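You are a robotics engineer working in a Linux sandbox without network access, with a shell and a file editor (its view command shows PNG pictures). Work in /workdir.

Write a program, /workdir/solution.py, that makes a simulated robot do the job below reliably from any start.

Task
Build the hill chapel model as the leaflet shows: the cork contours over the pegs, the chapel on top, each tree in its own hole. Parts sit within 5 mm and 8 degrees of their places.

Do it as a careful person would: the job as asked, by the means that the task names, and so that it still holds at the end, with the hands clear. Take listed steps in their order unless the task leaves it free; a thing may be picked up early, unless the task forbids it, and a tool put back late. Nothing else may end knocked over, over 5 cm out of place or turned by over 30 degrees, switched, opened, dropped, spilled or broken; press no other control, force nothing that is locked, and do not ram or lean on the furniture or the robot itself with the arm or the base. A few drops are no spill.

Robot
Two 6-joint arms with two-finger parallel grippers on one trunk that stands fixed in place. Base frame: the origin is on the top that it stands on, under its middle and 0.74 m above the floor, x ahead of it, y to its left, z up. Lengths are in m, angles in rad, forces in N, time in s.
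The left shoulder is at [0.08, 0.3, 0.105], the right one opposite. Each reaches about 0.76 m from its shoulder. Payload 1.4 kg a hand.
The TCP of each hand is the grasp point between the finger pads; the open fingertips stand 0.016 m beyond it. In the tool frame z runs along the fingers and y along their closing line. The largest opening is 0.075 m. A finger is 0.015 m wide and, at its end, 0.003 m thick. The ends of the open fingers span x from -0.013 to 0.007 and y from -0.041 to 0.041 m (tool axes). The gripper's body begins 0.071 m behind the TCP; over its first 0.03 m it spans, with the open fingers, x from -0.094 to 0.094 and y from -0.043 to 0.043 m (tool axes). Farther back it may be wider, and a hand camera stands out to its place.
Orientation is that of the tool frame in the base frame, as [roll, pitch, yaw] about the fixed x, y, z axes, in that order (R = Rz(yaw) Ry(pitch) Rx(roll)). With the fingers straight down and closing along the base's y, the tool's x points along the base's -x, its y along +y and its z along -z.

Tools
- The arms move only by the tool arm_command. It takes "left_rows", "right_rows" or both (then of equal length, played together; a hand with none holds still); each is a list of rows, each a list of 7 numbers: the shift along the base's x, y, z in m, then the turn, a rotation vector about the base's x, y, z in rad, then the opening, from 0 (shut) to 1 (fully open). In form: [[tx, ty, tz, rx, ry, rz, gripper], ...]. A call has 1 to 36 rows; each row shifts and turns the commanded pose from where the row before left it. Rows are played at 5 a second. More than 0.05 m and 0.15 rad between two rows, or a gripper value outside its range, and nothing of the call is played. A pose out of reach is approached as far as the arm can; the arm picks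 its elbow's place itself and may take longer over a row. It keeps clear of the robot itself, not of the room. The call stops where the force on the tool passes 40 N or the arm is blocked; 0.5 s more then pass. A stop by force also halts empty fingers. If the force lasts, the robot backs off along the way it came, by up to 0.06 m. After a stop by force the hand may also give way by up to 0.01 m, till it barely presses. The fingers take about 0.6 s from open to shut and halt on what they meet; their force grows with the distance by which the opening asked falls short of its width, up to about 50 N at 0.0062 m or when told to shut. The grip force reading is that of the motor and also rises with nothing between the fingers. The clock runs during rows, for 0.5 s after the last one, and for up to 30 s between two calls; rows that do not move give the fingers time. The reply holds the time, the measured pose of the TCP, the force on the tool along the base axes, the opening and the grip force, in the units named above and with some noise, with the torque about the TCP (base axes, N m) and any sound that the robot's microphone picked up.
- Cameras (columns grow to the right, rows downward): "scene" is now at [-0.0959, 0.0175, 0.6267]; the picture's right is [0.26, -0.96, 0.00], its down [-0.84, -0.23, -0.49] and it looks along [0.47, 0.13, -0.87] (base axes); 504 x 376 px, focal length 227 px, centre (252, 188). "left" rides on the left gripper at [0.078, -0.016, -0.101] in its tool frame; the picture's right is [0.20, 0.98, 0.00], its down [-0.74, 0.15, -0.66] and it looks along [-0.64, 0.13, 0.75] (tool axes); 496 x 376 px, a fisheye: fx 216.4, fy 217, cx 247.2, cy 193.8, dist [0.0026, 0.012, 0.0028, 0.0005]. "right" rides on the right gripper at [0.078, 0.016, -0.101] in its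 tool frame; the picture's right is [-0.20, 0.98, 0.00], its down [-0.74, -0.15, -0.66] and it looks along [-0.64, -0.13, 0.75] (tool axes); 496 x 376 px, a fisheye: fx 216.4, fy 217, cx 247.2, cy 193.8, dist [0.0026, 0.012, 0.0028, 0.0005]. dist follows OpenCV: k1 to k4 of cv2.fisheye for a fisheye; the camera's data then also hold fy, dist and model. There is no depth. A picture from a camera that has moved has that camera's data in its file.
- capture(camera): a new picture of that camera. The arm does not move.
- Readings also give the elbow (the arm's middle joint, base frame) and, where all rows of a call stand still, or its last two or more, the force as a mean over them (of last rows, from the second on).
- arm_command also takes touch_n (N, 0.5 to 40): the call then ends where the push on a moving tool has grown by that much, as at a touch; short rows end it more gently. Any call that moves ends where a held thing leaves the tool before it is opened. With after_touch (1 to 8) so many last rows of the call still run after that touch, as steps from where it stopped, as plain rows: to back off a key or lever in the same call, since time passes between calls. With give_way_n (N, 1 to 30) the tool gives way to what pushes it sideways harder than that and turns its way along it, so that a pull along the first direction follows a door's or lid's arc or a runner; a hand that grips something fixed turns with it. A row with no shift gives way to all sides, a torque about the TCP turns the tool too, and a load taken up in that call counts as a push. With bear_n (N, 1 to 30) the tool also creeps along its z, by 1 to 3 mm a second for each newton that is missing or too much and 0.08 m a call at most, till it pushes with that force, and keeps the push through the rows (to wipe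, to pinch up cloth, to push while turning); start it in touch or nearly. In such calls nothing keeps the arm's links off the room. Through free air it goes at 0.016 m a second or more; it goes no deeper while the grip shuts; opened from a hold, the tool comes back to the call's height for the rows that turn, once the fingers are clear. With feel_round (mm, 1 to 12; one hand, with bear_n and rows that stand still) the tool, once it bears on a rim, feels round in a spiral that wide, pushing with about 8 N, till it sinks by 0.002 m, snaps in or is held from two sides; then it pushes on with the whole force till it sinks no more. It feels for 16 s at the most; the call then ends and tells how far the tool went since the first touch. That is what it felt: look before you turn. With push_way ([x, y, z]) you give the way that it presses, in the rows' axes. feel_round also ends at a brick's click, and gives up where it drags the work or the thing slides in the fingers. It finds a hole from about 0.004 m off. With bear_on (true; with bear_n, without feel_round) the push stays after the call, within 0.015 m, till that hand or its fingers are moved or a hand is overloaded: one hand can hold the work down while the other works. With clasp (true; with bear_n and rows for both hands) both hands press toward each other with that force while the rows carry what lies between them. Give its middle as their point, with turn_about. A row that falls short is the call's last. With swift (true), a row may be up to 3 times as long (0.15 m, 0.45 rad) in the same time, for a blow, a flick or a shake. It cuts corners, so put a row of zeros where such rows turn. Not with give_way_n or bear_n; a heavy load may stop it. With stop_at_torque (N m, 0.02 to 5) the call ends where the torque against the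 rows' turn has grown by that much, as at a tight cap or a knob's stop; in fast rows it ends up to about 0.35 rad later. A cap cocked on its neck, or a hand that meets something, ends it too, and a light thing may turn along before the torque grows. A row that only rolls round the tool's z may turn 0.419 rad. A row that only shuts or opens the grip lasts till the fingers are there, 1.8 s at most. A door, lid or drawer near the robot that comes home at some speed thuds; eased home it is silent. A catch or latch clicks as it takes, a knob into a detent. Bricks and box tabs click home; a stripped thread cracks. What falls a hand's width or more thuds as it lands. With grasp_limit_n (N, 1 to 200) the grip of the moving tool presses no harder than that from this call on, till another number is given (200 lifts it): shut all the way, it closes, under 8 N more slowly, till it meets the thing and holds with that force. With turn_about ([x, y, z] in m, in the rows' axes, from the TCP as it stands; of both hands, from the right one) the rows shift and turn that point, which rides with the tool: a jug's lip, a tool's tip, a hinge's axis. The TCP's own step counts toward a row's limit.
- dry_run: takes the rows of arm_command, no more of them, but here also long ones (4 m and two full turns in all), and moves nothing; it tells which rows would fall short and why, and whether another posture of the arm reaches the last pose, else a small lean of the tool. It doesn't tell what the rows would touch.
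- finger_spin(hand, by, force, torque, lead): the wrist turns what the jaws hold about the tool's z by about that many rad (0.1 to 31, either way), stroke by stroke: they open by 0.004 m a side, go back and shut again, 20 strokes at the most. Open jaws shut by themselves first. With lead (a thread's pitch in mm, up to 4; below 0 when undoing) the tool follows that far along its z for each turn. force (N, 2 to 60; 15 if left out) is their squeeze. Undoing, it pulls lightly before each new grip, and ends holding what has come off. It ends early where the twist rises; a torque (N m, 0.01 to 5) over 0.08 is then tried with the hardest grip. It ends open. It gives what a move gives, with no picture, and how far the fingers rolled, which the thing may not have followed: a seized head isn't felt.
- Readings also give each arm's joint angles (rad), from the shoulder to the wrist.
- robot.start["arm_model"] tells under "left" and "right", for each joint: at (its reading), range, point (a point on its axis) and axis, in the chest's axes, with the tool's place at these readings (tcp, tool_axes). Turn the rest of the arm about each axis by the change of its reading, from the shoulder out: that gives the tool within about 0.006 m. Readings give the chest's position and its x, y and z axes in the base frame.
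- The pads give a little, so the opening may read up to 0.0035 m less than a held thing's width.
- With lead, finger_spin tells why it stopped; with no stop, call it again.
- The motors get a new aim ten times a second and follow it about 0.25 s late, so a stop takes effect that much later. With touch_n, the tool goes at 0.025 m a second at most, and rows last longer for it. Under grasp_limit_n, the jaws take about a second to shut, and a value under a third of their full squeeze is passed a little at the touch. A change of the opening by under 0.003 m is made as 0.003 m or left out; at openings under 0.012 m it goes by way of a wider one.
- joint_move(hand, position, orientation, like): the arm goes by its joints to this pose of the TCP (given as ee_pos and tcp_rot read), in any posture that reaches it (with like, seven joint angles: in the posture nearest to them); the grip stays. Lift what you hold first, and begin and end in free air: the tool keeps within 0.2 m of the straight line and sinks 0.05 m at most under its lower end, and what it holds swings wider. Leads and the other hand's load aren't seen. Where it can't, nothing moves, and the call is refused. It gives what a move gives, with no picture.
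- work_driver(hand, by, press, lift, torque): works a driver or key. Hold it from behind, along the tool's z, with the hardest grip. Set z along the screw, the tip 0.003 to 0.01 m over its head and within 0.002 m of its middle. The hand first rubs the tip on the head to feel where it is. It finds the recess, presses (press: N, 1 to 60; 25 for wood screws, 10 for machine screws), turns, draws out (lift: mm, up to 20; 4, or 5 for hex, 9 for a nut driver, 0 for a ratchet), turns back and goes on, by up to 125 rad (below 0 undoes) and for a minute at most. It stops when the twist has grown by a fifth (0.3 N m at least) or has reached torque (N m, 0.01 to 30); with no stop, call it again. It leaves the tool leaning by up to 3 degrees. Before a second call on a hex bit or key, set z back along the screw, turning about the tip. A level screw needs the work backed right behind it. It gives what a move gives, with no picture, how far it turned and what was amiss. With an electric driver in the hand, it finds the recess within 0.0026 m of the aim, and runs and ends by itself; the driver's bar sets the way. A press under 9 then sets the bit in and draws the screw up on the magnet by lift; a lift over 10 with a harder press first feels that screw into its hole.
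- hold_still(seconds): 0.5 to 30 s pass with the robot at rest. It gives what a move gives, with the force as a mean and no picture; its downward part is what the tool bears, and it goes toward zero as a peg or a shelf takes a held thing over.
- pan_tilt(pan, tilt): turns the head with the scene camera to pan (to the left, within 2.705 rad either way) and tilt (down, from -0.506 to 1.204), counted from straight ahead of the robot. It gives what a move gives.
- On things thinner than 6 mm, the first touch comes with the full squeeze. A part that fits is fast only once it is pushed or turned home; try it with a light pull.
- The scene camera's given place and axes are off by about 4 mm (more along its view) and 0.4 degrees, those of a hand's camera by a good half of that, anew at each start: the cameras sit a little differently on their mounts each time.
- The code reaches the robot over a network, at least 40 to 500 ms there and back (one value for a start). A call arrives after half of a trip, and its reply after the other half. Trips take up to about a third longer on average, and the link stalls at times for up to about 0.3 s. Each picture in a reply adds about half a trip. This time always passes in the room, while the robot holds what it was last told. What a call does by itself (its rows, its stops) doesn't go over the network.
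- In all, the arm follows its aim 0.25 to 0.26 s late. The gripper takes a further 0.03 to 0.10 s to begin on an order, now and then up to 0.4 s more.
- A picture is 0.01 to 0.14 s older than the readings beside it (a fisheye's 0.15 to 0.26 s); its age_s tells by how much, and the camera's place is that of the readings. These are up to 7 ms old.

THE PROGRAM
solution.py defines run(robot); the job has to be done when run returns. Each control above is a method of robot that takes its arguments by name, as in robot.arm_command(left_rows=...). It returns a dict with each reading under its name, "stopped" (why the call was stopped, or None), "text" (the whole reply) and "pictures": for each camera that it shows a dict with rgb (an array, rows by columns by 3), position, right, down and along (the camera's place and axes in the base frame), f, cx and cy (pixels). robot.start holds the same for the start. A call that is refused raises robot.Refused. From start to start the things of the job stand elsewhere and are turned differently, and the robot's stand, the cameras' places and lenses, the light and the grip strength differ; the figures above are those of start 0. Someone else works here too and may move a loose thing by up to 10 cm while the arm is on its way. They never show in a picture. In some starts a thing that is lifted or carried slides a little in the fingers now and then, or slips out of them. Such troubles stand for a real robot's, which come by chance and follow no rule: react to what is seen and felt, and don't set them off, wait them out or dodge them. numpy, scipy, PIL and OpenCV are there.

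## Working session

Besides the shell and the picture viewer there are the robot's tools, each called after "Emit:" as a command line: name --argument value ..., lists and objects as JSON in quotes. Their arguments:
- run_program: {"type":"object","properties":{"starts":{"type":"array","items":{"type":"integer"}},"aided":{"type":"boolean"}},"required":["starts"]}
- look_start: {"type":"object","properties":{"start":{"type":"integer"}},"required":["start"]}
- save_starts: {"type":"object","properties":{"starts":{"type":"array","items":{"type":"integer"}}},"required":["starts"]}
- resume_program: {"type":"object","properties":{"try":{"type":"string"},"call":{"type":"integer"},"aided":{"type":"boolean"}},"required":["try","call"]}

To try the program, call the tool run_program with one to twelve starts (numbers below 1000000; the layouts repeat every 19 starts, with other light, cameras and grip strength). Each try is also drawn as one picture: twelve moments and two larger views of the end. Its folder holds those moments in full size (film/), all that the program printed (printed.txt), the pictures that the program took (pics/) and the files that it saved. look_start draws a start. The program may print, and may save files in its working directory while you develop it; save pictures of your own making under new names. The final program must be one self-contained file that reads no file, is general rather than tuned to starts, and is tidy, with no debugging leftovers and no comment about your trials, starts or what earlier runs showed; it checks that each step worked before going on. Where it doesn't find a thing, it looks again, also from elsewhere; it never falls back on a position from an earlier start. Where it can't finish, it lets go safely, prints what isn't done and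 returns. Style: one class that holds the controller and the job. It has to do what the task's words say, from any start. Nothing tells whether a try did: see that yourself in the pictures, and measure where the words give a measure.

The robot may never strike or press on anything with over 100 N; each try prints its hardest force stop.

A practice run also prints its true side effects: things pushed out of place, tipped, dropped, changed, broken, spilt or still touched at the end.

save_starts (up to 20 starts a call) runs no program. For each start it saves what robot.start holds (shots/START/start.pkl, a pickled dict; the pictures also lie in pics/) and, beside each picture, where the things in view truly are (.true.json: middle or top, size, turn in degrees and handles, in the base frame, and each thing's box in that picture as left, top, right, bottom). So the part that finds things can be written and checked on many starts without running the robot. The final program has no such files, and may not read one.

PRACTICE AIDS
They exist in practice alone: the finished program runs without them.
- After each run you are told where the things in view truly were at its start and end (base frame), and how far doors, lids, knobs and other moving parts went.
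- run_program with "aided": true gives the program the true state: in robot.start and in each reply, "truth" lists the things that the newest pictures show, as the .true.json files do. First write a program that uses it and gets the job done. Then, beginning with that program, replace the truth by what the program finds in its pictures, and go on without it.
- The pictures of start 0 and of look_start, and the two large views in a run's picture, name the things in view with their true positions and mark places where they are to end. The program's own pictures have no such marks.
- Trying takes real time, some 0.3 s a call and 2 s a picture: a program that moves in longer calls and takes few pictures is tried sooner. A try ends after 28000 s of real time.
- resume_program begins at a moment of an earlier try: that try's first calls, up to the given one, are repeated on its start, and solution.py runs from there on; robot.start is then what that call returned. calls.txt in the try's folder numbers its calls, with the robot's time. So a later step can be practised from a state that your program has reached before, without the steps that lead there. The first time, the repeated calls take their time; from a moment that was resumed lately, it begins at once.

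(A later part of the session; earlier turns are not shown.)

```bash
cd /workdir/src; cat c_parts.py d_class.py
```

```text
# ------------------------------------------------------------------------------------------ parts

FOLDS = {"nave": 2, "tower": 4, "spire": 4, "spruce": 24, "birch": 24}
TREES = ("spruce", "birch")
TILTS = np.radians(np.arange(-30, 61, 5))


def stages():
    """The leaflet's steps. Each lists seats: the kind of part, its pose on the baseboard, and the
    height above that pose at which it first meets its peg or hole."""
    def seat(kind, x, y, z, mouth):
        return Record(name=f"{kind} at ({x:.3f}, {y:.3f})", kind=kind, T=shift(x, y, z), mouth=mouth, part=None)

    levels = {name: BOARD_TOP + LAYER * number for number, name in enumerate(OUTLINES)}
    summit = levels["smallest"] + LAYER
    return [*[[seat(name, 0, 0, z, PEG_TOP - z)] for name, z in levels.items()],
            [seat(kind, x, 0, summit, PEG_TOP - summit) for kind, x in (("nave", WIDE_PEG), ("tower", SQUARE_PEG))],
            [seat("spire", SQUARE_PEG, 0, summit + 0.058, 0.008)],
            [seat(kind, x, y, levels[name], LAYER) for name, holes in TREE_HOLES.items() for kind, x, y in holes]]


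def likenesses(kind):
    """The turns that leave a part looking the same."""
    return spin(Z, np.linspace(0, 2 * np.pi, FOLDS.get(kind, 1), endpoint=False))


def misfit(kind, T, goal):
    """The step from a goal to a part's pose T, but for turns that don't show."""
    step = min((between(goal @ turn, T) for turn in likenesses(kind)), key=lambda step: norm(step[3:]))
    return step * np.r_[np.ones(5), kind not in TREES]


def pinches(centre, heading, width, play, cost=0.0, pad=None):
    """Tool poses, from two sides and at all tilts, that pinch across heading at centre. pad is the
    tool's point that gets there; without it the fingertips go as low as the part's underside allows."""
    found = []
    for turn, tilt in product((heading, heading + np.pi), TILTS):
        leaning = spin(Y, -tilt) @ FINGERS_DOWN
        if pad is None:
            finger = apply(leaning, FINGERS[1].dots)
            tip = finger[finger[:, 2] < finger[:, 2].min() + 0.008]
            tool = shift(-(tip[:, 0].min() + tip[:, 0].max()) / 2, 0, 0.002 - tip[:, 2].min()) @ leaning
        else:
            tool = leaning @ shift(*-np.array(pad))
        found.append((shift(*centre) @ spin(Z, turn) @ tool, width, min(play, (FULL_OPENING - width) / 2),
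                      cost + 1.5 * (tilt - 0.25) ** 2))
    return found


def grasp_table(grasps):
    return Record(**dict(zip(("T", "width", "play", "cost"), map(np.array, zip(*grasps)))))


def grasps_of(kind):
    """The ways to hold a part. A contour is pinched between its window and its rim."""
    if kind in OUTLINES:
        piece = SHAPES[kind].pieces[0]
        rim = along(piece.starts, piece.ends, np.full(len(piece.starts), 8))[0]
        found = []
        for axis, sign in ((1, 1), (1, -1), (0, -1)) if kind != "smallest" else [(1, 1)]:
            strip = rim[abs(rim[:, 1 - axis]) < 0.008, axis] * sign
            inner = WINDOW[axis] / 2 if kind != "smallest" else strip.min()
            centre = np.eye(3)[axis] * sign * (strip.max() + inner) / 2
            width = strip.max() - inner
            found += pinches(centre, (1 - axis) * np.pi / 2, width, 0.008, 0.5 * (width > 0.062) + 0.2 * (axis == 0))
    elif kind == "nave":
        found = pinches((0, 0, 0.017), 0, 0.034, 0.01, pad=(-0.003, 0, 0.006))
    elif kind == "tower":
        found = [way for heading in (0, np.pi / 2) for z, cost in ((0.044, 0), (0.052, 0.3))
                 for way in pinches((0, 0, z), heading, 0.028, 0.01, cost, (-0.002, 0, 0.008))]
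    elif kind == "spire":
        found = [way for heading in (0, np.pi / 2) for way in pinches((0, 0, 0), heading, 0.028, 0.01)]
    else:
        z, width = (0.032, 0.02) if kind == "spruce" else (0.035, 0.022)
        found = pinches((0, 0, z), 0, width, 0.008, pad=(-0.002, 0, 0.0085))[:len(TILTS)]
    return grasp_table(found)


def pick_out(grasps, which):
    return Record(**{key: values[which] for key, values in vars(grasps).items()})


def rise(mouth):
    """How far a part is lifted to be clear of its place."""
    return max(mouth, 0.006) + 0.006


def backed_off(tool, lift, retreat):
    """A tool pose lifted, then drawn back halfway between straight up and along the fingers."""
    back = Z - tool[..., :3, 2]
    return pose(position=np.multiply.outer(lift, Z) + retreat * back / norm(back, axis=-1, keepdims=True)) @ tool


GRASPS = {kind: grasps_of(kind) for kind in [*OUTLINES, *FOLDS]}
PRESSES = grasp_table(pinches((0, 0, LAYER), 0, 0.044, 0))
FLAT = np.array([1, 1, 0, 0, 0, 1])
DRIFT = np.array([0.001, 0.001, 0.001, 0.0015, 0.0015, 0.0015])
STIFFNESS = np.array([80, 80, 80, 25, 10, 10])
JOLT = np.array([0.004, 0.004, 0.004, 0.06, 0.06, 0.06])
RETREAT, RELEASE = 0.055, 1.0
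SCATTER = 0.002
SLIDE = np.array([0.0008, 0.0003, 0.0008, 0.008, 0.03, 0.012])
SNUG = np.array([0.0003, 0.0003, 0.00005, 0.0005, 0.0005, 0.008])
BOUNDS = np.array([0.003, 0.003, 0.0025, 0.06, 0.06, 0.07])


class ChapelBuilder:
    """Sees, plans and moves the two arms to build the model."""

    def __init__(self, robot):
        self.robot, self.state, self.spread = robot, np.zeros(0), np.zeros((0, 0))
        self.arms = [self.new_arm(name) for name in SIDES]
        head = self.new_node("head", None, np.eye(4), [0] * 6)
        self.scene = self.new_node("scene", head, np.eye(4), [0.004] * 3 + [0.007] * 3 + [0.3] * 3)
        self.things = {}
        for name in ["baseboard", "leaflet", *OUTLINES, "rack", *RACK_ROW, "tower", "spire", "nave"]:
            kind = name.split()[0]
            self.things[name] = self.new_node(name, None, None, [0] * 6, kind=kind, shape=SHAPES[kind], sure=False, missed=0)
        self.board, self.rack, self.stages = self.things["baseboard"], self.things["rack"], stages()
        self.table = self.bare = self.latest = None
        self.read(robot.start)

    # ------------------------------------------------------------------------------- the estimate

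    def new_node(self, name, parent, T, sigmas, **fields):
        """A frame that rides on a parent (None: the table), with its errors in the filter's state."""
        block = slice(len(self.state), len(self.state) + len(sigmas))
        self.state, self.spread = np.pad(self.state, (0, len(sigmas))), np.pad(self.spread, (0, len(sigmas)))
        self.spread[block, block] = np.diag(np.square(sigmas))
        return Record(name=name, parent=parent, T=T, block=block, **fields)

    def new_arm(self, name):
        """Each joint's reading errs by an offset, by sag under load, by play and by a drifting rest."""
        start = self.robot.start
        foot = self.new_node("foot", None, shift(0.06, 0.3 * SIDES[name]), [0.007] * 3 + [0.015] * 3)
        tool = pose(Rotation.from_euler("xyz", start[name + "_tcp_rot"]).as_matrix(), start[name + "_ee_pos"])
        q = joint_angles(inverse(foot.T) @ tool)
        arm = self.new_node(name, foot, None, np.r_[[0.04] * 6, 0, 0.002, 0.003, 0.01, 0.01, 0.01, [0.002] * 6, DRIFT],
                            side=SIDES[name], q=q, command=q, parked=np.array([q[0], -0.3, 1.12, 1.5, 0, 0]), held=None,
                            grip=FULL_OPENING, play=np.zeros(6), bias=np.zeros(6), friction=np.ones(6))
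        arm.camera = self.new_node(name, arm, inverse(tool) @ given_pose(start["pictures"][name]),
                                   [0.002] * 3 + [0.006] * 3 + [0.5, 0.5, 0.3])
        return arm

    def read(self, reply):
        for arm in self.arms:
            tool = pose(Rotation.from_euler("xyz", reply[arm.name + "_tcp_rot"]).as_matrix(), reply[arm.name + "_ee_pos"])
            self.note_motion(arm, tool)
            arm.opening = reply[arm.name + "_opening"]

    def note_motion(self, arm, tool):
        """Take a new reading of the tool's pose; the drifting part of the error fades as the arm moves."""
        q = joint_angles(inverse(arm.parent.T) @ tool)
        drift = slice(arm.block.stop - 6, arm.block.stop)
        fade = np.exp(-abs(q - arm.q).sum() / 0.4)
        self.state[drift] *= fade
        self.spread[drift] *= fade
        self.spread[:, drift] *= fade
        self.spread[drift, drift] += np.diag((1 - fade ** 2) * DRIFT ** 2)
        arm.play, arm.q = np.clip(arm.play + (q - arm.q) / 0.004, -1, 1), q
        arm.causes = np.array([np.ones(6), gravity_torques(q), arm.play, np.ones(6)])

    def joint_errors(self, arm, state):
        return (state[arm.block].reshape(4, 6) * arm.causes).sum(0)

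    def placement(self, node, state):
        """A node's pose, and the twist that it gets from a change of the state."""
        if node is None:
            return np.eye(4), np.zeros((6, len(state)))
        base, twists = self.placement(node.parent, state)
        if node in self.arms:
            frames = base @ links(node.q + self.joint_errors(node, state))
            twists[:, node.block] = (joint_twists(frames)[:, None] * node.causes).reshape(6, -1)
            return frames[-1], twists
        T = base @ nudged(node.T, state[node.block])
        twists[:, node.block][:, :6] = lever(base[:3, :3], T[:3, 3])
        return T, twists

    def where(self, node):
        return self.placement(node, self.state)[0]

    def put_node(self, node, parent, T, sigmas):
        """Start afresh with a node at pose T on a parent."""
        node.parent, node.T, node.sure = parent, T, True
        self.state[node.block] = self.spread[node.block] = self.spread[:, node.block] = 0
        self.loosen(node, sigmas)

    def loosened(self, spread, node, sigmas):
        """The spread with more doubt about an arm's joints or a thing's pose; a held one turns about the pads."""
        spread, last, causes = spread.copy(), slice(node.block.stop - 6, node.block.stop), np.diag(sigmas)
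        if node.parent in self.arms:
            causes = lever(np.eye(3), 0.008 * Z - node.T[:3, 3]) @ causes
        spread[last, last] += causes @ causes.T
        return spread

    def loosen(self, node, sigmas):
        self.spread = self.loosened(self.spread, node, sigmas)

    def relative(self, node, parent):
        return inverse(self.where(parent)) @ self.where(node)

    def arm_solids(self, arm, q, opening):
        """Fingers, hand and links for joint readings q."""
        frames = np.moveaxis(self.where(arm.parent) @ links(q + self.joint_errors(arm, self.state)), -3, 0)
        parts = [(FINGERS[side], frames[-1] @ shift(y=side * opening / 2)) for side in FINGERS]
        parts += [(HANDS[arm.side], frames[-1]), *zip(LINK_SHAPES[::-1], frames[3::-1])]
        return [Record(shape=body, T=T) for body, T in parts]

    def robot_solids(self, without=None, parked=False):
        solids = [solid for arm in self.arms if arm is not without
                  for solid in self.arm_solids(arm, arm.parked if parked else arm.q, arm.opening)]
        return solids + [Record(shape=STAND, T=np.eye(4))]

    def solids(self, things):
        return [Record(shape=thing.shape, T=self.where(thing)) for thing in things]

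    def is_mounted(self, thing):
        return any(seat.part is thing for stage in self.stages for seat in stage)

    def sure_things(self):
        return [thing for thing in self.things.values() if thing.sure and getattr(thing.parent, "sure", True)]

    # ------------------------------------------------------------------------------------- seeing

    def fit(self, data, camera, things, spread):
        """The state and spread that a picture leads to, and how well each thing then agrees with it."""
        pic, state, arm = picture(data), self.state, camera.parent
        focal, centre = pic.focal, pic.centre
        carried = [(thing, thing.shape, np.eye(4)) for thing in things]
        blockers = self.robot_solids(without=arm)
        if arm in self.arms:
            carried += [(arm, FINGERS[side], shift(y=side * arm.opening / 2)) for side in FINGERS]
            carried += [(arm, HANDS[arm.side], np.eye(4))]
            blockers += self.arm_solids(arm, arm.q, arm.opening)[-2:]
        edged = [item for item in carried if item[1].slack and not (item[0] is arm and arm.held)]
        hiding = [item for item in carried if not item[1].slack or (item[0] is arm and arm.held)]
        for turn in range(9):
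            pic.T, camera_twists = self.placement(camera, state)
            lens = state[camera.block][6:]
            pic.centre, pic.focal = centre + lens[:2], focal + lens[2]
            placed = [self.placement(node, state) for node, _, _ in edged]
            targets = [Record(shape=body, T=T @ offset) for (_, body, offset), (T, _) in zip(edged, placed)]
            pic.blockers = blockers + [Record(shape=body, T=self.placement(node, state)[0] @ offset)
                                       for node, body, offset in hiding]
            edges = expected_edges(pic, targets, pic.blockers)
            rows = np.zeros((len(edges.owner), len(state)))
            for number, (_, twists) in enumerate(placed):
                rows[edges.owner == number] = edges.twist[edges.owner == number] @ (twists - camera_twists)
            rows[:, camera.block][:, 6:] = np.c_[edges.across, (edges.across * (edges.pixel - centre) / focal).sum(1)]
            used = np.flatnonzero(rows.any(0) & (spread.diagonal() > 0))
            rows, prior = rows[:, used], spread[np.ix_(used, used)]
            doubt = np.sqrt(((rows @ prior) * rows).sum(1) + edges.noise ** 2)
            reach = np.maximum(np.minimum(3 * doubt, 30) * 0.65 ** turn, np.maximum(2, 2.5 * edges.noise))
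            errors, clarity = seen_edges(pic, edges, reach)
            weights = clarity / (1 + np.bincount(edges.owner)[edges.owner] / 60)
            pull, information, errors = robust_step(rows, errors, weights, edges.noise, reach, prior, (state - self.state)[used])
            state = self.state + spread[:, used] @ pull
            if turn and (reach <= np.maximum(2, 2.5 * edges.noise)).all():
                break
        spread = spread - spread[:, used] @ np.linalg.solve(np.eye(len(used)) + information @ prior, information) @ spread[used]
        found, expected = agreement(edges, errors, clarity, len(edged))
        names = [thing.name for thing in things]
        pic.T, pic.blockers, pic.edges, pic.errors = self.placement(camera, state)[0], pic.blockers + targets[len(things):], edges, errors * np.where(clarity > 0, 1, np.nan)
        pic.found, pic.expected = dict(zip(names, found)), dict(zip(names, expected))
        pic.share = {name: (pic.found[name] + 1) / (pic.expected[name] + 1) for name in names}
        return Record(pic=pic, state=state, spread=(spread + spread.T) / 2)

    def absorb(self, data, camera, wanted=None):
        """Correct the estimate by a picture. Things that it shows a little off are followed; those
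        that it doesn't show where they should be are no longer sure."""
        if camera is self.scene:
            camera.parent.T = given_pose(data)
        else:
            self.note_motion(camera.parent, given_pose(data) @ inverse(camera.T))
        things, spread = self.sure_things(), self.spread
        best = self.fit(data, camera, things, spread)
        loose = [thing for thing in things if best.pic.expected[thing.name] > 15 and not self.is_mounted(thing)]
        doubtful = [thing for thing in loose if best.pic.share[thing.name] < 0.5]
        for _ in range(2 if doubtful else 0):
            wider = self.spread
            for thing in doubtful:
                wider = self.loosened(wider, thing, JOLT * (FLAT if thing.parent is None else 1))
            trial = self.fit(data, camera, things, wider)
            better = [thing for thing in doubtful if trial.pic.share[thing.name] > max(0.55, best.pic.share[thing.name] + 0.2)]
            if len(better) == len(doubtful):
                best, spread = trial, wider
            if len(better) in (0, len(doubtful)):
                break
            doubtful = better
        for thing in loose:
            shortfall = 0.35 * best.pic.expected[thing.name] - best.pic.found[thing.name]
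            thing.missed = max(thing.missed + shortfall, 0) if best.pic.share[thing.name] < 0.5 else 0
        lost = [thing for thing in loose if thing.missed > (8 if thing is wanted else 25)]
        for thing in lost:
            thing.sure, thing.missed = thing.parent in lost, 0
        if lost:
            best = self.fit(data, camera, self.sure_things(), spread)
        self.state, self.spread, self.latest = best.state, best.spread, best.pic
        return best.pic

    def look(self, camera, wanted=None):
        return self.absorb(self.robot.capture(camera=camera.name)["pictures"][camera.name], camera, wanted)

    def search(self, thing, pics):
        """Look for a thing, with what rides on it, on the table in pictures; true if it is found."""
        riders = [moved(piece, rider.T) for rider in self.things.values() if rider.parent is thing and rider.sure
                  for piece in rider.shape.pieces]
        body = shape(*thing.shape.pieces, *riders, slack=0.0005) if riders else thing.shape
        others = self.solids(self.sure_things())
        pics = [Record(**{**vars(pic), "blockers": pic.blockers + others}) for pic in pics]
        for pic in pics:
            prepare_search(pic, pic.blockers)
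        allowed = cv2.dilate(np.uint8(self.table), np.ones((41, 41))) > 0 if thing.kind == "leaflet" else self.table
        turns = np.arange(0, 2 * np.pi / FOLDS.get(thing.kind, 1) - 0.01, np.pi / 18)
        sigmas = np.array([0.003 + 0.07 * body.radius] * 3 + [0.12] * 3) * FLAT
        fits = [fit_alone(body, T, sigmas, pics) for T in likely_poses(body, np.eye(4), turns, pics, allowed, 8)]
        share, T = max([(found / (expected + 8), T) for T, found, expected in fits], key=lambda fit: fit[0], default=(0, None))
        if share < 0.45:
            return False
        if self.board.T is not None:
            T = max(T @ likenesses(thing.kind), key=lambda turned: turned[:3, 0] @ self.where(self.board)[:3, 0])
        self.put_node(thing, None, T, sigmas * 0.6)
        return True
```

```bash
cd /workdir/src; sed -n 275,285p a_geom.py; sed -n 1,25p b_see.py; cat e_move.py e_plan.py
```

```text
def gap(a, poses_a, b, poses_b, enough):
    """The gap between two shapes for each pair of their poses, up to enough."""
    relative = inverse(poses_b) @ poses_a
    gaps = np.full(len(relative), enough)
    near = np.flatnonzero(distance(b, apply(relative, a.middle[None])[:, 0]) < a.radius + enough)
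    for one, other, T in ((a, b, relative[near]), (b, a, inverse(relative[near]))) if len(near) else ():
        dots = apply(T, one.dots)
        close = ((dots > other.corners.min(0) - enough) & (dots < other.corners.max(0) + enough)).all(-1)
        np.minimum.at(gaps, near[np.nonzero(close)[0]], distance(other, dots[close]))
    return gaps


# --------------------------------------------------------------------------------------- pictures

GAMMA = 1.8
CONTRAST = np.array([[0.2, 0.2, 0.2], [0.7, -0.7, 0], [0.4, 0.4, -0.8]])
PAINT = {name: 100 * np.exp(green + np.array([red - 0.11, 0, blue + 0.08])) for name, (red, blue, green) in COLOURS.items()}


def given_pose(data):
    axes = np.array([data["right"], data["down"], data["along"]]).T
    return pose(Rotation.from_matrix(axes).as_matrix(), data["position"])


def picture(data):
    """A picture with its lens; T is the camera's pose and blockers are the solids in front of it."""
    rgb = np.asarray(data["rgb"], np.float32)
    return Record(rgb=rgb, light=cv2.GaussianBlur((rgb / 255) ** GAMMA, (0, 0), 0.5), T=given_pose(data),
                  focal=np.array([data["f"], data.get("fy", data["f"])]), centre=np.array([data["cx"], data["cy"]]),
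                  fisheye=np.array(data["dist"]) if data.get("model") == "fisheye" else None, blockers=[])


def bulge(pic, angle):
    return np.polyval(np.r_[pic.fisheye[::-1], 1], angle ** 2)


    # ------------------------------------------------------------------------------------- moving

    def readings_for(self, arm, T):
        """The joint readings at which the tool is truly at T."""
        return joint_angles(inverse(self.where(arm.parent)) @ T) - self.joint_errors(arm, self.state)

    def tool_at(self, arm, q):
        return self.where(arm.parent) @ links(q + self.joint_errors(arm, self.state))[..., -1, :, :]

    def drive(self, arm, waypoints, pace=0.012, grip=None, free=True):
        """Go through joint readings, aiming ahead of each joint by its friction, which is learnt
        in free air. True unless the move was stopped."""
        commands, before, senses = [arm.command], arm.q, np.zeros(6)
        for q in waypoints:
            moving = abs(q - before) > 0.0005
            lead = arm.bias + np.sign(q - before) * moving * arm.friction * friction_lags(q)
            commands += [before + lead] * int(abs(q - before).max() > 0.1) + [q + lead]
            senses, before = np.where(moving, np.sign(q - before), senses), q
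        aims = [arm.command]
        for a, b in zip(commands, commands[1:]):
            fine = links(np.linspace(a, b, 9))[:, -1]
            steps = np.array([between(A, B) for A, B in zip(fine, fine[1:])])
            count = 8 * max(norm(steps[:, :3], axis=1).max() / pace, norm(steps[:, 3:], axis=1).max() / 0.13)
            aims += list(np.linspace(a, b, int(count) + 2)[1:])
        aims = np.array(aims + aims[-1:])
        poses = links(aims)[:, -1]
        arm.grip = arm.grip if grip is None else float(np.clip(grip, 0, FULL_OPENING))
        rows = [[*between(A, B).tolist(), arm.grip / FULL_OPENING] for A, B in zip(poses, poses[1:])]
        for first in range(0, len(rows), 36):
            reply = self.robot.arm_command(**{arm.name + "_rows": rows[first:first + 36]})
            self.read(reply)
            if reply["stopped"] and "measured" in reply["stopped"]:
                arm.command = arm.q
                return False
            if reply["stopped"]:
                # Other stops leave the aim on the path, as far along as the tool got.
                path = np.linspace(aims[:-1], aims[1:], 20).reshape(-1, 6)
                apart = (links(path)[:, -1] - links(arm.q)[-1]) * (0.1, 0.1, 0.1, 1)
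                arm.command = path[norm(apart, axis=(1, 2)).argmin()]
                return False
        arm.command, lags = commands[-1], friction_lags(arm.q)
        surprise = free * abs(senses) * np.clip(arm.command - arm.q - arm.bias - senses * arm.friction * lags, -0.008, 0.008)
        arm.bias += 0.35 * surprise
        arm.friction = np.clip(arm.friction + 0.1 * senses * surprise / lags, 0.6, 1.6)
        return True

    def glide(self, arm, poses, pace=0.016, **options):
        """Move the tool in straight lines through true poses."""
        path = [self.where(arm)]
        for T in poses:
            start, step = path[-1], between(path[-1], T)
            path += [nudged(start, share * step) for share in np.linspace(0, 1, int(norm(step[:3]) / 0.015) + 2)[1:]]
        return self.drive(arm, np.clip(self.readings_for(arm, np.array(path[1:])), LOWEST, HIGHEST), pace, **options)

    def settle(self, arm, T, point, weights, tolerance, tries=3, **options):
        """Bring the tool to pose T, as judged at a point in its frame. Each joint that moves stops a
        little at random, so only those move that gain more than that. Gives the error that remains."""
        for attempt in range(tries + 1):
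            frames = self.where(arm.parent) @ links(arm.q + self.joint_errors(arm, self.state))
            here = frames[-1] @ shift(*point)
            error = weights * between(here, T @ shift(*point))
            effects = weights[:, None] * (lever(np.eye(3), -here[:3, 3]) @ joint_twists(frames))
            effects = effects * np.array(list(product((0, 1), repeat=6)))[:, None]
            steps = np.linalg.solve(effects.swapaxes(1, 2) @ effects + 2e-5 * np.eye(6), (error @ effects)[..., None])
            risks = ((effects @ steps)[..., 0] - error) ** 2 + ((SCATTER * effects) ** 2).sum(2)
            step = steps[risks.sum(1).argmin(), :, 0]
            if norm(error) < tolerance or attempt == tries or not step.any():
                break
            if not self.drive(arm, [np.clip(arm.q + step, LOWEST, HIGHEST)], **options):
                return np.inf
        return norm(error)

    def shove(self, arm, T, point, force):
        """Aim the tool at pose T and bear straight down at a point in its frame, then ease off."""
        frames = links(arm.q)
        rise = (lever(np.eye(3), -apply(frames[-1], point[None])[0]) @ joint_twists(frames))[2]
        aim = np.clip(self.readings_for(arm, T) - force * rise / STIFFNESS, LOWEST, HIGHEST)
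        if self.drive(arm, [aim], 0.008, free=False):
            self.drive(arm, [arm.q], 0.04, free=False)

    def clearance(self, arm, q, opening, solids, load=None, enough=0.02):
        """How far the arm at readings q stays from things, the table and the robot; bulky parts count
        as nearer. load: a shape and its pose in the tool's frame."""
        moving = self.arm_solids(arm, q, opening)
        spares = [0, 0, 0.004, 0.008, 0.008, 0.008]
        pairs = list(zip(moving, spares))
        if load:
            pairs.append((Record(shape=load[0], T=moving[2].T @ load[1]), 0))
        fixed = solids + self.robot_solids(without=arm, parked=True)
        gaps = np.full(len(q), enough)
        for number, (solid, spare) in enumerate(pairs):
            gaps = np.minimum(gaps, apply(solid.T, solid.shape.corners)[..., 2].min(-1) - spare)
            for other in fixed + (moving[-2:] if number not in (3, 4, 5) else []):
                spare_too = spare + (0.008 if other.shape.slack is None else 2 * other.shape.slack)
                gaps = np.minimum(gaps, gap(solid.shape, solid.T, other.shape, other.T, enough + spare_too) - spare_too)
        return gaps

    def obstacles(self, *but):
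        return self.solids(thing for thing in self.things.values()
                           if thing.T is not None and thing.parent not in self.arms and thing not in but)

    def load_of(self, arm):
        return arm.held and (arm.held.shape, self.relative(arm.held, arm))

    def raised(self, arm, q, height, tuck):
        """Readings that lift the tool to a height, drawn in by tuck or as far as the arm's length asks."""
        T = links(q)[-1]
        inward = min(tuck, max(0, norm(T[:2, 3]) - 0.22)) + np.linspace(0, 0.3, 31)
        options = joint_angles(shift(-inward * np.cos(q[0]), -inward * np.sin(q[0]), max(0, height - T[2, 3])) @ T)
        return np.clip(options[np.argmax(options[:, 2] > 0.6)], LOWEST, HIGHEST)

    def route(self, arm, goal, opening):
        """Waypoints to the readings goal that pass well over everything, or None."""
        things, load = self.obstacles(), self.load_of(arm)
        top = max([PEG_TOP] + [apply(solid.T, solid.shape.corners)[:, 2].max() for solid in things if solid.shape.radius < 0.2])
        best = (0.0, None)
        for extra, tuck in product((0.06, 0.12, 0.2), (0, 0.07, 0.15)):
            path = [arm.q, *[self.raised(arm, q, top + extra, tuck) for q in (arm.q, goal)], goal]
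            if abs(goal - arm.q).max() < 0.35 and (extra, tuck) == (0.06, 0):
                path = [arm.q, goal]
            q = np.vstack([np.linspace(a, b, int(abs(b - a).max() / 0.04) + 2) for a, b in zip(path, path[1:])])
            gaps = self.clearance(arm, q, opening, things, load)
            tools = links(q)[:, -1, :3, 3]
            wanted = np.min([gaps[end] - 0.002 + 0.15 * norm(tools - tools[end], axis=1) for end in (0, -1)], 0)
            margin = (gaps - np.minimum(wanted, 0.018)).min()
            if margin >= 0:
                return path[1:]
            if gaps.min() > best[0]:
                best = (gaps.min(), path[1:])
        return best[1]

    def travel(self, arm, goal, grip=None):
        """Go to the readings goal through free air, with the other arm parked; true on arrival."""
        if goal is not arm.parked and not all(self.park(other) for other in self.arms if other is not arm):
            return False
        path = self.route(arm, goal, max(arm.opening, grip or 0))
        return path is not None and self.drive(arm, path, 0.04, grip)

    def park(self, arm):
        return abs(arm.q - arm.parked).max() < 0.08 or self.travel(arm, arm.parked)

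    def view(self, arm, target, turn=0.0):
        """Take a picture of a place from well above, with the hand turned so far from facing it."""
        facing = np.arctan2(*(target - self.where(arm.parent)[:3, 3])[1::-1])
        tilt, heading, away = np.array(list(product(np.radians(range(0, 61, 10)), np.radians(range(-90, 91, 15)), (0.17, 0.22, 0.28, 0.35)))).T
        tools = shift(*target) @ spin(Z, facing + heading) @ spin(Y, -tilt) @ FINGERS_DOWN @ shift(z=-away)
        q = self.readings_for(arm, tools)
        costs = abs(heading - turn) + 2 * abs(tilt - 0.4) + 6 * away
        order = [i for i in np.argsort(costs) if leeway(q[i]) > 0.05 and tools[i, 2, 3] > 0.16][:60]
        clear = self.clearance(arm, q[order], FULL_OPENING, self.obstacles(), self.load_of(arm), 0.04) > 0.035 if order else []
        for i in np.array(order, int)[clear][:3]:
            if self.travel(arm, q[i]):
                return self.look(arm.camera)
        return None

    # ----------------------------------------------------------------------------------- planning

    def strain(self, arm, tools, care=1.0):
        """Readings for tool poses, and what it costs the arm to hold them (infinite beyond its reach)."""
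        q = self.readings_for(arm, tools)
        slack = leeway(q)
        costs = 0.04 / np.maximum(slack, 0.01) + 0.1 * (q[..., [1, 4, 5]] ** 2).sum(-1)
        return q, np.where((slack > 0.02 * care) & (tools[..., 2, 2] < -0.3), costs, np.inf)

    def ways(self, arm, kind, grasps, T, mouth, others, putting, care=1.0):
        """What it costs with each grasp to take a part from pose T or to put it there (infinite if
        the arm can't), and how the part is best turned, or let go above T, for that."""
        body, variants, extras = SHAPES[kind], np.eye(4)[None], np.zeros(1)
        if kind in TREES or (kind in FOLDS and putting):
            variants = likenesses(kind)
            extras = 3.0 * (kind not in TREES) * (np.arange(len(variants)) > 0)
        elif putting and mouth > 0.025:
            drops = np.arange(0, mouth - 0.02, 0.008)
            variants, extras = shift(z=drops), 12 * drops
        variant, number = np.indices((len(variants), len(grasps.T))).reshape(2, -1)
        poses = T @ variants[variant]
        tools, lift = poses @ grasps.T[number], rise(mouth) - variants[variant, 2, 3]
        steps = [tools, backed_off(tools, lift / 2, 0), *[backed_off(tools, lift, RETREAT * share) for share in (0, 0.5, 1)]]
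        q, strains = self.strain(arm, np.array(steps), care)
        costs = grasps.cost[number] + extras[variant] + strains.max(0)
        alive, least = np.flatnonzero(np.isfinite(costs)), np.full(len(costs), 0.008)
        opening = grasps.width[number] + grasps.play[number] * (RELEASE if putting else 2)
        for step in (0, 2, 4, 1, 3):
            if not len(alive):
                break
            load = (body, inverse(grasps.T[number[alive]])) if step > 2 else None
            hand = self.arm_solids(arm, q[step, alive], opening[alive])[:3]
            own = [gap(part.shape, part.T, body, poses[alive], 0.008) for part in hand]
            gaps = np.min([self.clearance(arm, q[step, alive], opening[alive], others, load, 0.008), *own], 0)
            least[alive] = np.minimum(least[alive], gaps)
            alive = alive[gaps > 0.0025 * care - 0.0017]
        if len(alive) and not putting:
            alive = alive[self.clearance(arm, q[0, alive], grasps.width[number[alive]], others, None, 0.001) > 0]
        sights = (backed_off(tools, lift, 0) @ arm.camera.T)[alive, :3, 3] - T[:3, 3] - 0.015 * Z
        hidden = cast(others, T[:3, 3] + 0.015 * Z, sights / norm(sights, axis=1)[:, None])[0] < norm(sights, axis=1)
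        table = np.full(len(costs), np.inf)
        table[alive] = costs[alive] + 0.002 / (least[alive] + 0.002) + 1.5 * hidden * (kind not in OUTLINES)
        table = table.reshape(len(variants), -1)
        return table.min(0), variants[table.argmin(0)]

    def options(self, kind, T, mouth, others, putting):
        """The costs of the ways to take or put a part, by arm and grasp."""
        return np.array([self.ways(arm, kind, GRASPS[kind], T, mouth, others, putting)[0] for arm in self.arms])

    def goal_of(self, seat):
        return self.where(self.board) @ seat.T

    def depth_of(self, thing):
        """How far a part has to be lifted to come off its peg or out of its hole."""
        if thing.parent is self.rack:
            return 0.016
        offsets = [(self.relative(thing, self.board)[:3, 3] - seat.T[:3, 3], seat.mouth)
                   for stage in self.stages for seat in stage if seat.kind == thing.kind]
        return max([0] + [mouth - offset[2] for offset, mouth in offsets if norm(offset[:2]) < 0.004])

    def takes(self, thing):
        return self.options(thing.kind, self.where(thing), self.depth_of(thing), self.obstacles(thing), False)

    def choose(self, seats):
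        """Which of a step's open seats to fill next, and with which part, so that the others stay easy."""
        kinds = {seat.kind for seat in seats}
        parts = [thing for thing in self.things.values() if thing.kind in kinds and not self.is_mounted(thing)]
        pairings = [order for order in permutations(parts, len(seats)) if all(a.kind == b.kind for a, b in zip(order, seats))]
        if len(seats) == 1 or any(part.T is None for part in parts):
            return pairings[0][0], seats[0]
        takes, costs, standing = {part.name: self.takes(part) for part in parts}, {}, self.obstacles(*parts)
        for seat in seats:
            filled = [Record(shape=SHAPES[other.kind], T=self.goal_of(other)) for other in seats if other is not seat]
            now, last = [self.options(seat.kind, self.goal_of(seat), seat.mouth, standing + more, True) for more in ([], filled)]
            for part in parts:
                if part.kind == seat.kind:
                    take, relay = takes[part.name], 4 if part.kind not in TREES else 30
                    first, later = [min((take + put).min(), take.min() + put.min() + relay, 40) for put in (now, last)]
                    costs[part.name, seat.name] = (first, min(later, first + 10))
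        return min(((sum(costs[part.name, seat.name][seat is not seats[first]] for part, seat in zip(order, seats)),
                     order[first], seats[first]) for order in pairings for first in range(len(seats))),
                   key=lambda choice: choice[0])[1:]

    def resting_places(self, thing, others):
        """Upright poses for a part on the bare table, and how much room each leaves."""
        places = GRID[::6, ::6][self.bare[::6, ::6]]
        yaws = np.arctan2(*self.where(self.board)[1::-1, 0]) + np.radians(np.arange(0, 360, 30))
        poses = (shift(*places.T)[:, None] @ spin(Z, yaws)).reshape(-1, 4, 4)
        margin = cv2.erode(np.uint8(self.bare), np.ones((11, 11))) > 0
        poses = poses[margin[cells_at(apply(poses, thing.shape.pieces[0].rings[0, ::3 if thing.kind in OUTLINES else 1]))].all(1)]
        room = np.full(len(poses), 0.03)
        for other in others + self.robot_solids(parked=True):
            free = np.flatnonzero(room > 0.012)
            room[free] = np.minimum(room[free], gap(thing.shape, poses[free], other.shape, other.T, 0.03))
        return poses[room > 0.012], room[room > 0.012]

    def relay(self, thing, grasps, takes, puts, others):
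        """Where to set a part down so that it can be taken anew and put on its seat: the cost of it
        all, that pose, and the cost by arm and grasp of getting it there."""
        def reach(costs, grasps):
            found = np.full(len(poses), np.inf)
            for arm, row in zip(self.arms, costs):
                some = np.argsort(row)[:min(np.isfinite(row).sum(), 24)]
                strains = self.strain(arm, poses[:, None] @ grasps.T[some], 4)[1]
                found = np.minimum(found, (strains + row[some]).min(1, initial=np.inf))
            return found

        poses, room = self.resting_places(thing, others)
        guesses = reach(takes, grasps) + reach(puts, GRASPS[thing.kind]) + 0.02 / room
        guesses += 2 * norm(poses[:, :3, 3] - self.where(thing)[:3, 3], axis=1)
        best = (np.inf, None, None)
        for attempt in range(30):
            if not np.isfinite(guesses).any() or (attempt > 3 and best[1] is not None):
                break
            T = poses[guesses.argmin()]
            guesses[(norm(poses[:, :3, 3] - T[:3, 3], axis=1) < 0.04) & (poses[:, :3, 0] @ T[:3, 0] > 0.8)] = np.inf
            there = takes + [self.ways(arm, thing.kind, grasps, T, 0, others, True)[0] for arm in self.arms]
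            onward = puts + self.options(thing.kind, T, 0, others, False) if np.isfinite(there).any() else there
            if there.min() + onward.min() < best[0]:
                best = (there.min() + onward.min(), T, there)
        return best

    def plan(self, thing, seat):
        """The arm and the grasp that take a part next, and the pose on the table where it is to be
        set down on its way (None: straight to its seat); or None."""
        others, takes = self.obstacles(thing), self.takes(thing)
        puts = self.options(thing.kind, self.goal_of(seat), seat.mouth, others, True)
        costs, spot = takes + puts, None
        if thing.kind not in TREES and np.isfinite(takes.min() + puts.min()) and costs.min() > takes.min() + puts.min() + 2.5:
            cost, T, there = self.relay(thing, GRASPS[thing.kind], takes, puts, others)
            if cost < costs.min() + 1:
                costs, spot = there, T
        if np.isinf(costs.min()):
            return None
        number, grasp = np.unravel_index(costs.argmin(), costs.shape)
        return self.arms[number], pick_out(GRASPS[thing.kind], [grasp]), spot
```

```bash
cd /workdir/src; cat f_job.py x2.py
```

```text
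    # ----------------------------------------------------------------------------------- handling

    def approach(self, arm, thing, grasp):
        """Bring the open hand over a part, following it if it has been moved. Gives the tool's pose
        in the part's frame, or None."""
        for _ in range(3):
            depth = self.depth_of(thing)
            cost, turn = self.ways(arm, thing.kind, grasp, self.where(thing), depth, self.obstacles(thing), False, 0.3)
            tool = self.where(thing) @ turn[0] @ grasp.T[0]
            hover = self.readings_for(arm, backed_off(tool, rise(depth), RETREAT))
            if np.isinf(cost[0]) or not self.travel(arm, hover, grasp.width[0] + 2 * grasp.play[0]):
                return None
            self.look(arm.camera, thing)
            if thing not in self.sure_things():
                return None
            if (abs(between(tool, self.where(thing) @ turn[0] @ grasp.T[0])) < 3 * BOUNDS).all():
                return turn[0] @ grasp.T[0]
        return None

    def take(self, arm, thing, grasp):
        """Pick a part up; true if it is in the hand."""
        hold, lift = self.approach(arm, thing, grasp), rise(self.depth_of(thing))
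        if hold is None:
            return False
        pads, weights = 0.01 * Z, np.array([1, 1, 1, 0.05, 0.05, 0.03])
        near = self.glide(arm, [backed_off(self.where(thing) @ hold, lift, 0)])
        before = self.where(thing) @ hold
        self.look(arm.camera, thing)
        tool = self.where(thing) @ hold
        near = near and thing.sure and (abs(between(before, tool)) < 2 * BOUNDS).all()
        if near and self.settle(arm, backed_off(tool, lift, 0), pads, weights, 0.002, 2) < 0.004 and self.glide(arm, [tool]):
            if self.settle(arm, tool, pads, weights, 0.0015, 2) < 0.004 and self.drive(arm, [], grip=0):
                if -0.006 < arm.opening - grasp.width[0] < 0.004:
                    # The pads centre the part and turn it square to themselves.
                    drift = between(np.eye(4), self.relative(thing, arm) @ hold) * (1, 0, 1, 0.5, 1, 0.5)
                    self.put_node(thing, arm, nudged(np.eye(4), drift) @ inverse(hold), 1.5 * SLIDE)
                    arm.held, arm.width = thing, arm.opening
                    tool = self.where(arm)
                    self.glide(arm, [backed_off(tool, lift, 0), backed_off(tool, lift, RETREAT)], free=False)
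                    return self.holds(arm)
                self.loosen(thing, JOLT * (FLAT if thing.parent is None else 1))
        self.withdraw(arm, grasp.width[0] + 2 * grasp.play[0], lift)
        self.look(arm.camera, thing)
        return False

    def holds(self, arm):
        """Whether the hand still holds its part; one that has slipped out counts as lost."""
        if arm.held and arm.opening < arm.width - 0.007:
            thing, arm.held = arm.held, None
            self.put_node(thing, None, self.where(thing), JOLT)
            thing.sure = False
        return bool(arm.held)

    def withdraw(self, arm, opening, lift):
        """Open the fingers and draw them back."""
        self.drive(arm, [], grip=opening)
        tool = self.where(arm)
        self.glide(arm, [backed_off(tool, lift, 0), backed_off(tool, lift, RETREAT)], free=False)

    def watch(self, arm, slide=1.0):
        """Look at a held part, which may have slid; true if it is still held and seen."""
        if self.holds(arm):
            self.loosen(arm.held, slide * SLIDE)
            self.look(arm.camera, arm.held)
        return self.holds(arm) and arm.held.sure

    def carry(self, arm, grasp, goal, mouth):
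        """Bring the held part over the pose that the function goal gives. Gives how it is to be
        turned and lifted against that pose, or None."""
        thing = arm.held
        for _ in range(4):
            hold = Record(**{**vars(grasp), "T": self.relative(arm, thing)[None]})
            cost, variant = self.ways(arm, thing.kind, hold, goal(), mouth, self.obstacles(), True, 0)
            turn = pose(variant[0, :3, :3])
            tool = goal() @ turn @ hold.T[0]
            if np.isinf(cost[0]):
                return None
            arrived = self.travel(arm, self.readings_for(arm, backed_off(tool, rise(mouth), RETREAT)))
            if not self.watch(arm, 2):
                return None
            if not self.board.sure and not self.find(self.board):
                return None
            if arrived and (abs(between(tool, goal() @ turn @ self.relative(arm, thing))) < 2 * BOUNDS).all():
                return turn, variant[0, 2, 3]
        return None

    def lower(self, arm, goal, mouth, drop):
        """Line the held part up over the pose that goal gives and bring it down; true once it is on."""
        thing = arm.held

        def steer(height, z_weight, tolerance, tries, **options):
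            weights = np.array([1, 1, z_weight, 0.03, 0.03, 0.03 * (thing.kind not in TREES) + 0.003])
            return self.settle(arm, tool(height), self.relative(thing, arm)[:3, 3], weights, tolerance, tries, **options)

        def tool(height):
            return goal() @ shift(z=height) @ self.relative(arm, thing)

        def sink(height, forces):
            self.glide(arm, [tool(height - 0.003)], 0.008, free=False)
            for force in forces:
                if between(tool(height), self.where(arm))[2] > 0.0025:
                    self.shove(arm, tool(height), self.relative(thing, arm)[:3, 3], force)

        for _ in range(4):
            self.glide(arm, [tool(mouth + 0.007)])
            if not self.watch(arm):
                return False
            if not mouth:
                steer(0.003, 1, 0.0015, 2)
                steer(0, 1, 0.001, 1, free=False)
                return True
            steer(mouth + 0.003, 0.5, 0.001, 2)
            if not self.watch(arm, 0.3):
                return False
            steer(mouth + 0.0025, 0.4, 0.0007, 4)
            steer(mouth - 0.004, 0.4, 0, 1, free=False)
            sink(max(mouth - 0.012, 0), (4, 8))
            self.loosen(self.board, FLAT * BOUNDS / 4)
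            self.loosen(arm, 2 * DRIFT)
            if not self.watch(arm):
                return False
            offset = misfit(thing.kind, self.where(thing), goal())
            if mouth - offset[2] > max(0.004, 1.5 * norm(offset[:2])) and norm(offset[3:5]) < 0.15:
                if offset[2] > drop + 0.004:
                    sink(drop, (5, 10, 15))
                self.loosen(self.board, FLAT * BOUNDS / 3)
                return True
            self.glide(arm, [backed_off(self.where(arm), mouth + 0.007 - offset[2], 0)], free=False)
        return False

    def put(self, arm, grasp, seat, spot):
        """Put the held part on its seat, or on the table if a spot is given; true once it is let go."""
        thing, mouth = arm.held, seat.mouth if spot is None else 0

        def goal():
            return self.goal_of(seat) if spot is None else spot

        how = self.carry(arm, grasp, goal, mouth)
        if how is None or not self.lower(arm, lambda: goal() @ how[0], mouth, how[1]):
            return False
        offset = misfit(thing.kind, self.where(thing), goal())
        if spot is None:
            self.put_node(thing, self.board, seat.T @ how[0] @ shift(z=np.clip(offset[2], 0, mouth)), BOUNDS / 3)
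        else:
            self.put_node(thing, None, shift(*offset[:2]) @ spot @ how[0], FLAT * BOUNDS / 2)
        arm.held = None
        self.withdraw(arm, grasp.width[0] + RELEASE * grasp.play[0], rise(mouth) - max(offset[2], 0))
        if spot is None:
            self.inspect(arm, thing, seat)
        return True

    def inspect(self, arm, thing, seat):
        """See how far down a part has come on its peg or in its hole."""
        data = self.robot.capture(camera=arm.name)["pictures"][arm.name]
        turned, trials = pose(thing.T[:3, :3], seat.T[:3, 3]), []
        sigmas = np.array([0.0006, 0.0006, 0.002, 0.025, 0.025, 0.015])
        self.note_motion(arm, given_pose(data) @ inverse(arm.camera.T))
        for height in np.arange(0, thing.T[2, 3] - seat.T[2, 3] + 0.005, 0.005):
            self.put_node(thing, self.board, turned @ shift(z=height), sigmas)
            trials.append((self.fit(data, arm.camera, self.sure_things(), self.spread).pic.share[thing.name], -height))
        self.put_node(thing, self.board, turned @ shift(z=-max(trials)[1]), sigmas)
        self.absorb(data, arm.camera, thing)

    def press(self, thing, seat):
        """Push a contour that hangs on the pegs down, with a finger on either side of them."""
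        goal, others = self.goal_of(seat), self.obstacles(thing)
        costs = np.array([self.ways(arm, thing.kind, PRESSES, goal, 0.02, others, False, 0.5)[0] for arm in self.arms])
        number, way = np.unravel_index(costs.argmin(), costs.shape)
        arm, tool, lift = self.arms[number], goal @ PRESSES.T[way], rise(seat.mouth)
        if np.isfinite(costs.min()) and self.travel(arm, self.readings_for(arm, backed_off(tool, lift, 0.02)), PRESSES.width[way]):
            self.look(arm.camera)
            if thing in self.sure_things():
                tool = self.goal_of(seat) @ PRESSES.T[way]
                self.glide(arm, [backed_off(tool, lift, 0)])
                self.glide(arm, [backed_off(tool, -0.002, 0)], 0.008, free=False)
                self.shove(arm, tool, 0.016 * Z, 12)
                self.glide(arm, [backed_off(tool, lift, 0), backed_off(tool, lift, 0.02)], free=False)
                self.loosen(self.board, FLAT * BOUNDS / 3)
                self.inspect(arm, thing, seat)

    def set_aside(self, arm, grasp, seat):
        """Get rid of a held part that can't go on its seat as it is held."""
        thing, others = arm.held, self.obstacles()
        hold = Record(**{**vars(grasp), "T": self.relative(arm, thing)[None]})
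        takes = np.array([[0 if other is arm else np.inf] for other in self.arms])
        puts = self.options(thing.kind, self.goal_of(seat), seat.mouth, others, True)
        spot = self.relay(thing, hold, takes, puts, others)[1]
        if spot is not None:
            self.put(arm, grasp, seat, spot)

    # ------------------------------------------------------------------------------------ the job

    def nearest_arm(self, point):
        return min(self.arms, key=lambda arm: norm(self.where(arm.parent)[:3, 3] - point))

    def find(self, thing):
        """Look for a thing in the last picture, then from the hands, outward from where it was."""
        pics = [self.look(self.scene)]
        if self.search(thing, pics):
            return True
        last = thing if thing.T is not None else self.board
        centre = self.where(last)[:2, 3] if last.T is not None else GRID[self.table].mean(0)
        targets = GRID[::10, ::10][self.table[::10, ::10]]
        for turn in (0.7, -0.7, 0) * 4:
            if not len(targets):
                break
            target = targets[norm(targets - centre, axis=1).argmin()]
            targets = targets[norm(targets - target, axis=1) > 0.1]
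            holding = [arm for arm in self.arms if arm.held]
            pic = self.view((holding or [self.nearest_arm(np.r_[target, 0])])[0], np.r_[target, 0.02], turn)
            pics += [pic] if pic else []
            if pic and self.search(thing, pics[-3:]):
                return True
        return False

    def survey(self):
        """Find the table and the large things from the head, then the small ones from a hand."""
        def scene(data):
            pic = picture(data)
            pic.blockers = self.robot_solids()
            prepare_search(pic, pic.blockers)
            return pic

        pics = [scene(self.robot.start["pictures"]["scene"])]
        for arm in self.arms:
            self.drive(arm, [arm.parked], 0.04)
        data = self.robot.capture(camera="scene")["pictures"]["scene"]
        pics.append(scene(data))
        self.table, self.bare = table_cells(pics)
        for name, x in RACK_ROW.items():
            self.put_node(self.things[name], self.rack, shift(x, 0, 0.004), [0.0005, 0.0005, 0.0005, 0.02, 0.02, 0])
        for name in ("baseboard", "leaflet", *OUTLINES, "rack"):
            self.search(self.things[name], pics)
        pics = [self.absorb(data, self.scene)]
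        for thing, turn in ((self.board, 0), (self.rack, 0.7), (self.rack, -0.7)):
            if thing.sure or self.find(thing):
                target = apply(self.where(thing), thing.shape.middle[None])[0]
                pics.append(self.view(self.nearest_arm(self.where(self.board)[:3, 3]), target, turn))
        for thing in self.things.values():
            if not thing.sure and not self.search(thing, [pic for pic in pics if pic]) and thing.kind != "leaflet":
                self.find(thing)
            if thing.sure and thing.kind in GRASPS:
                flat = apply(self.relative(thing, None), thing.shape.corners)
                footprint = cv2.fillConvexPoly(np.zeros(self.bare.shape, np.uint8), cv2.convexHull(np.int32(np.c_[cells_at(flat)[::-1]])), 1)
                self.bare |= self.table & (cv2.dilate(footprint, np.ones((9, 9))) > 0)

    def mount(self, thing, seat):
        """Get a part onto its seat; true once it is seen to sit there."""
        for _ in range(9):
            if not all(needed.sure or self.find(needed) for needed in (self.board, thing.parent or thing, thing)):
                return False
            offset = misfit(thing.kind, self.where(thing), self.goal_of(seat))
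            if (abs(offset) < BOUNDS * np.repeat([1, 1 + (thing.kind in TREES)], 3)).all():
                if thing.kind not in TREES:
                    self.put_node(thing, self.board, pose(thing.T[:3, :3], seat.T[:3, 3]), SNUG)
                seat.part = thing
                return True
            if thing.kind in OUTLINES and self.depth_of(thing) > 0.004:
                self.press(thing, seat)
                continue
            plan = self.plan(thing, seat)
            if plan is None:
                return False
            arm, grasp, spot = plan
            if self.take(arm, thing, grasp) and not self.put(arm, grasp, seat, spot) and self.holds(arm):
                self.set_aside(arm, grasp, seat)
                if arm.held:
                    return False
        return False

    def build(self):
        self.survey()
        for stage in self.stages:
            for _ in stage:
                if not self.mount(*self.choose([seat for seat in stage if not seat.part])):
                    print("Not done:", ", ".join(seat.name for step in self.stages for seat in step if not seat.part))
                    return
        for arm in self.arms:
            self.park(arm)


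def run(robot):
    R = Recorder(robot)
    try:
        Traced(R).build()
    except Exception:
        traceback.print_exc(file=LOG); print(traceback.format_exc()[-400:])
    finally:
        R.save()
```

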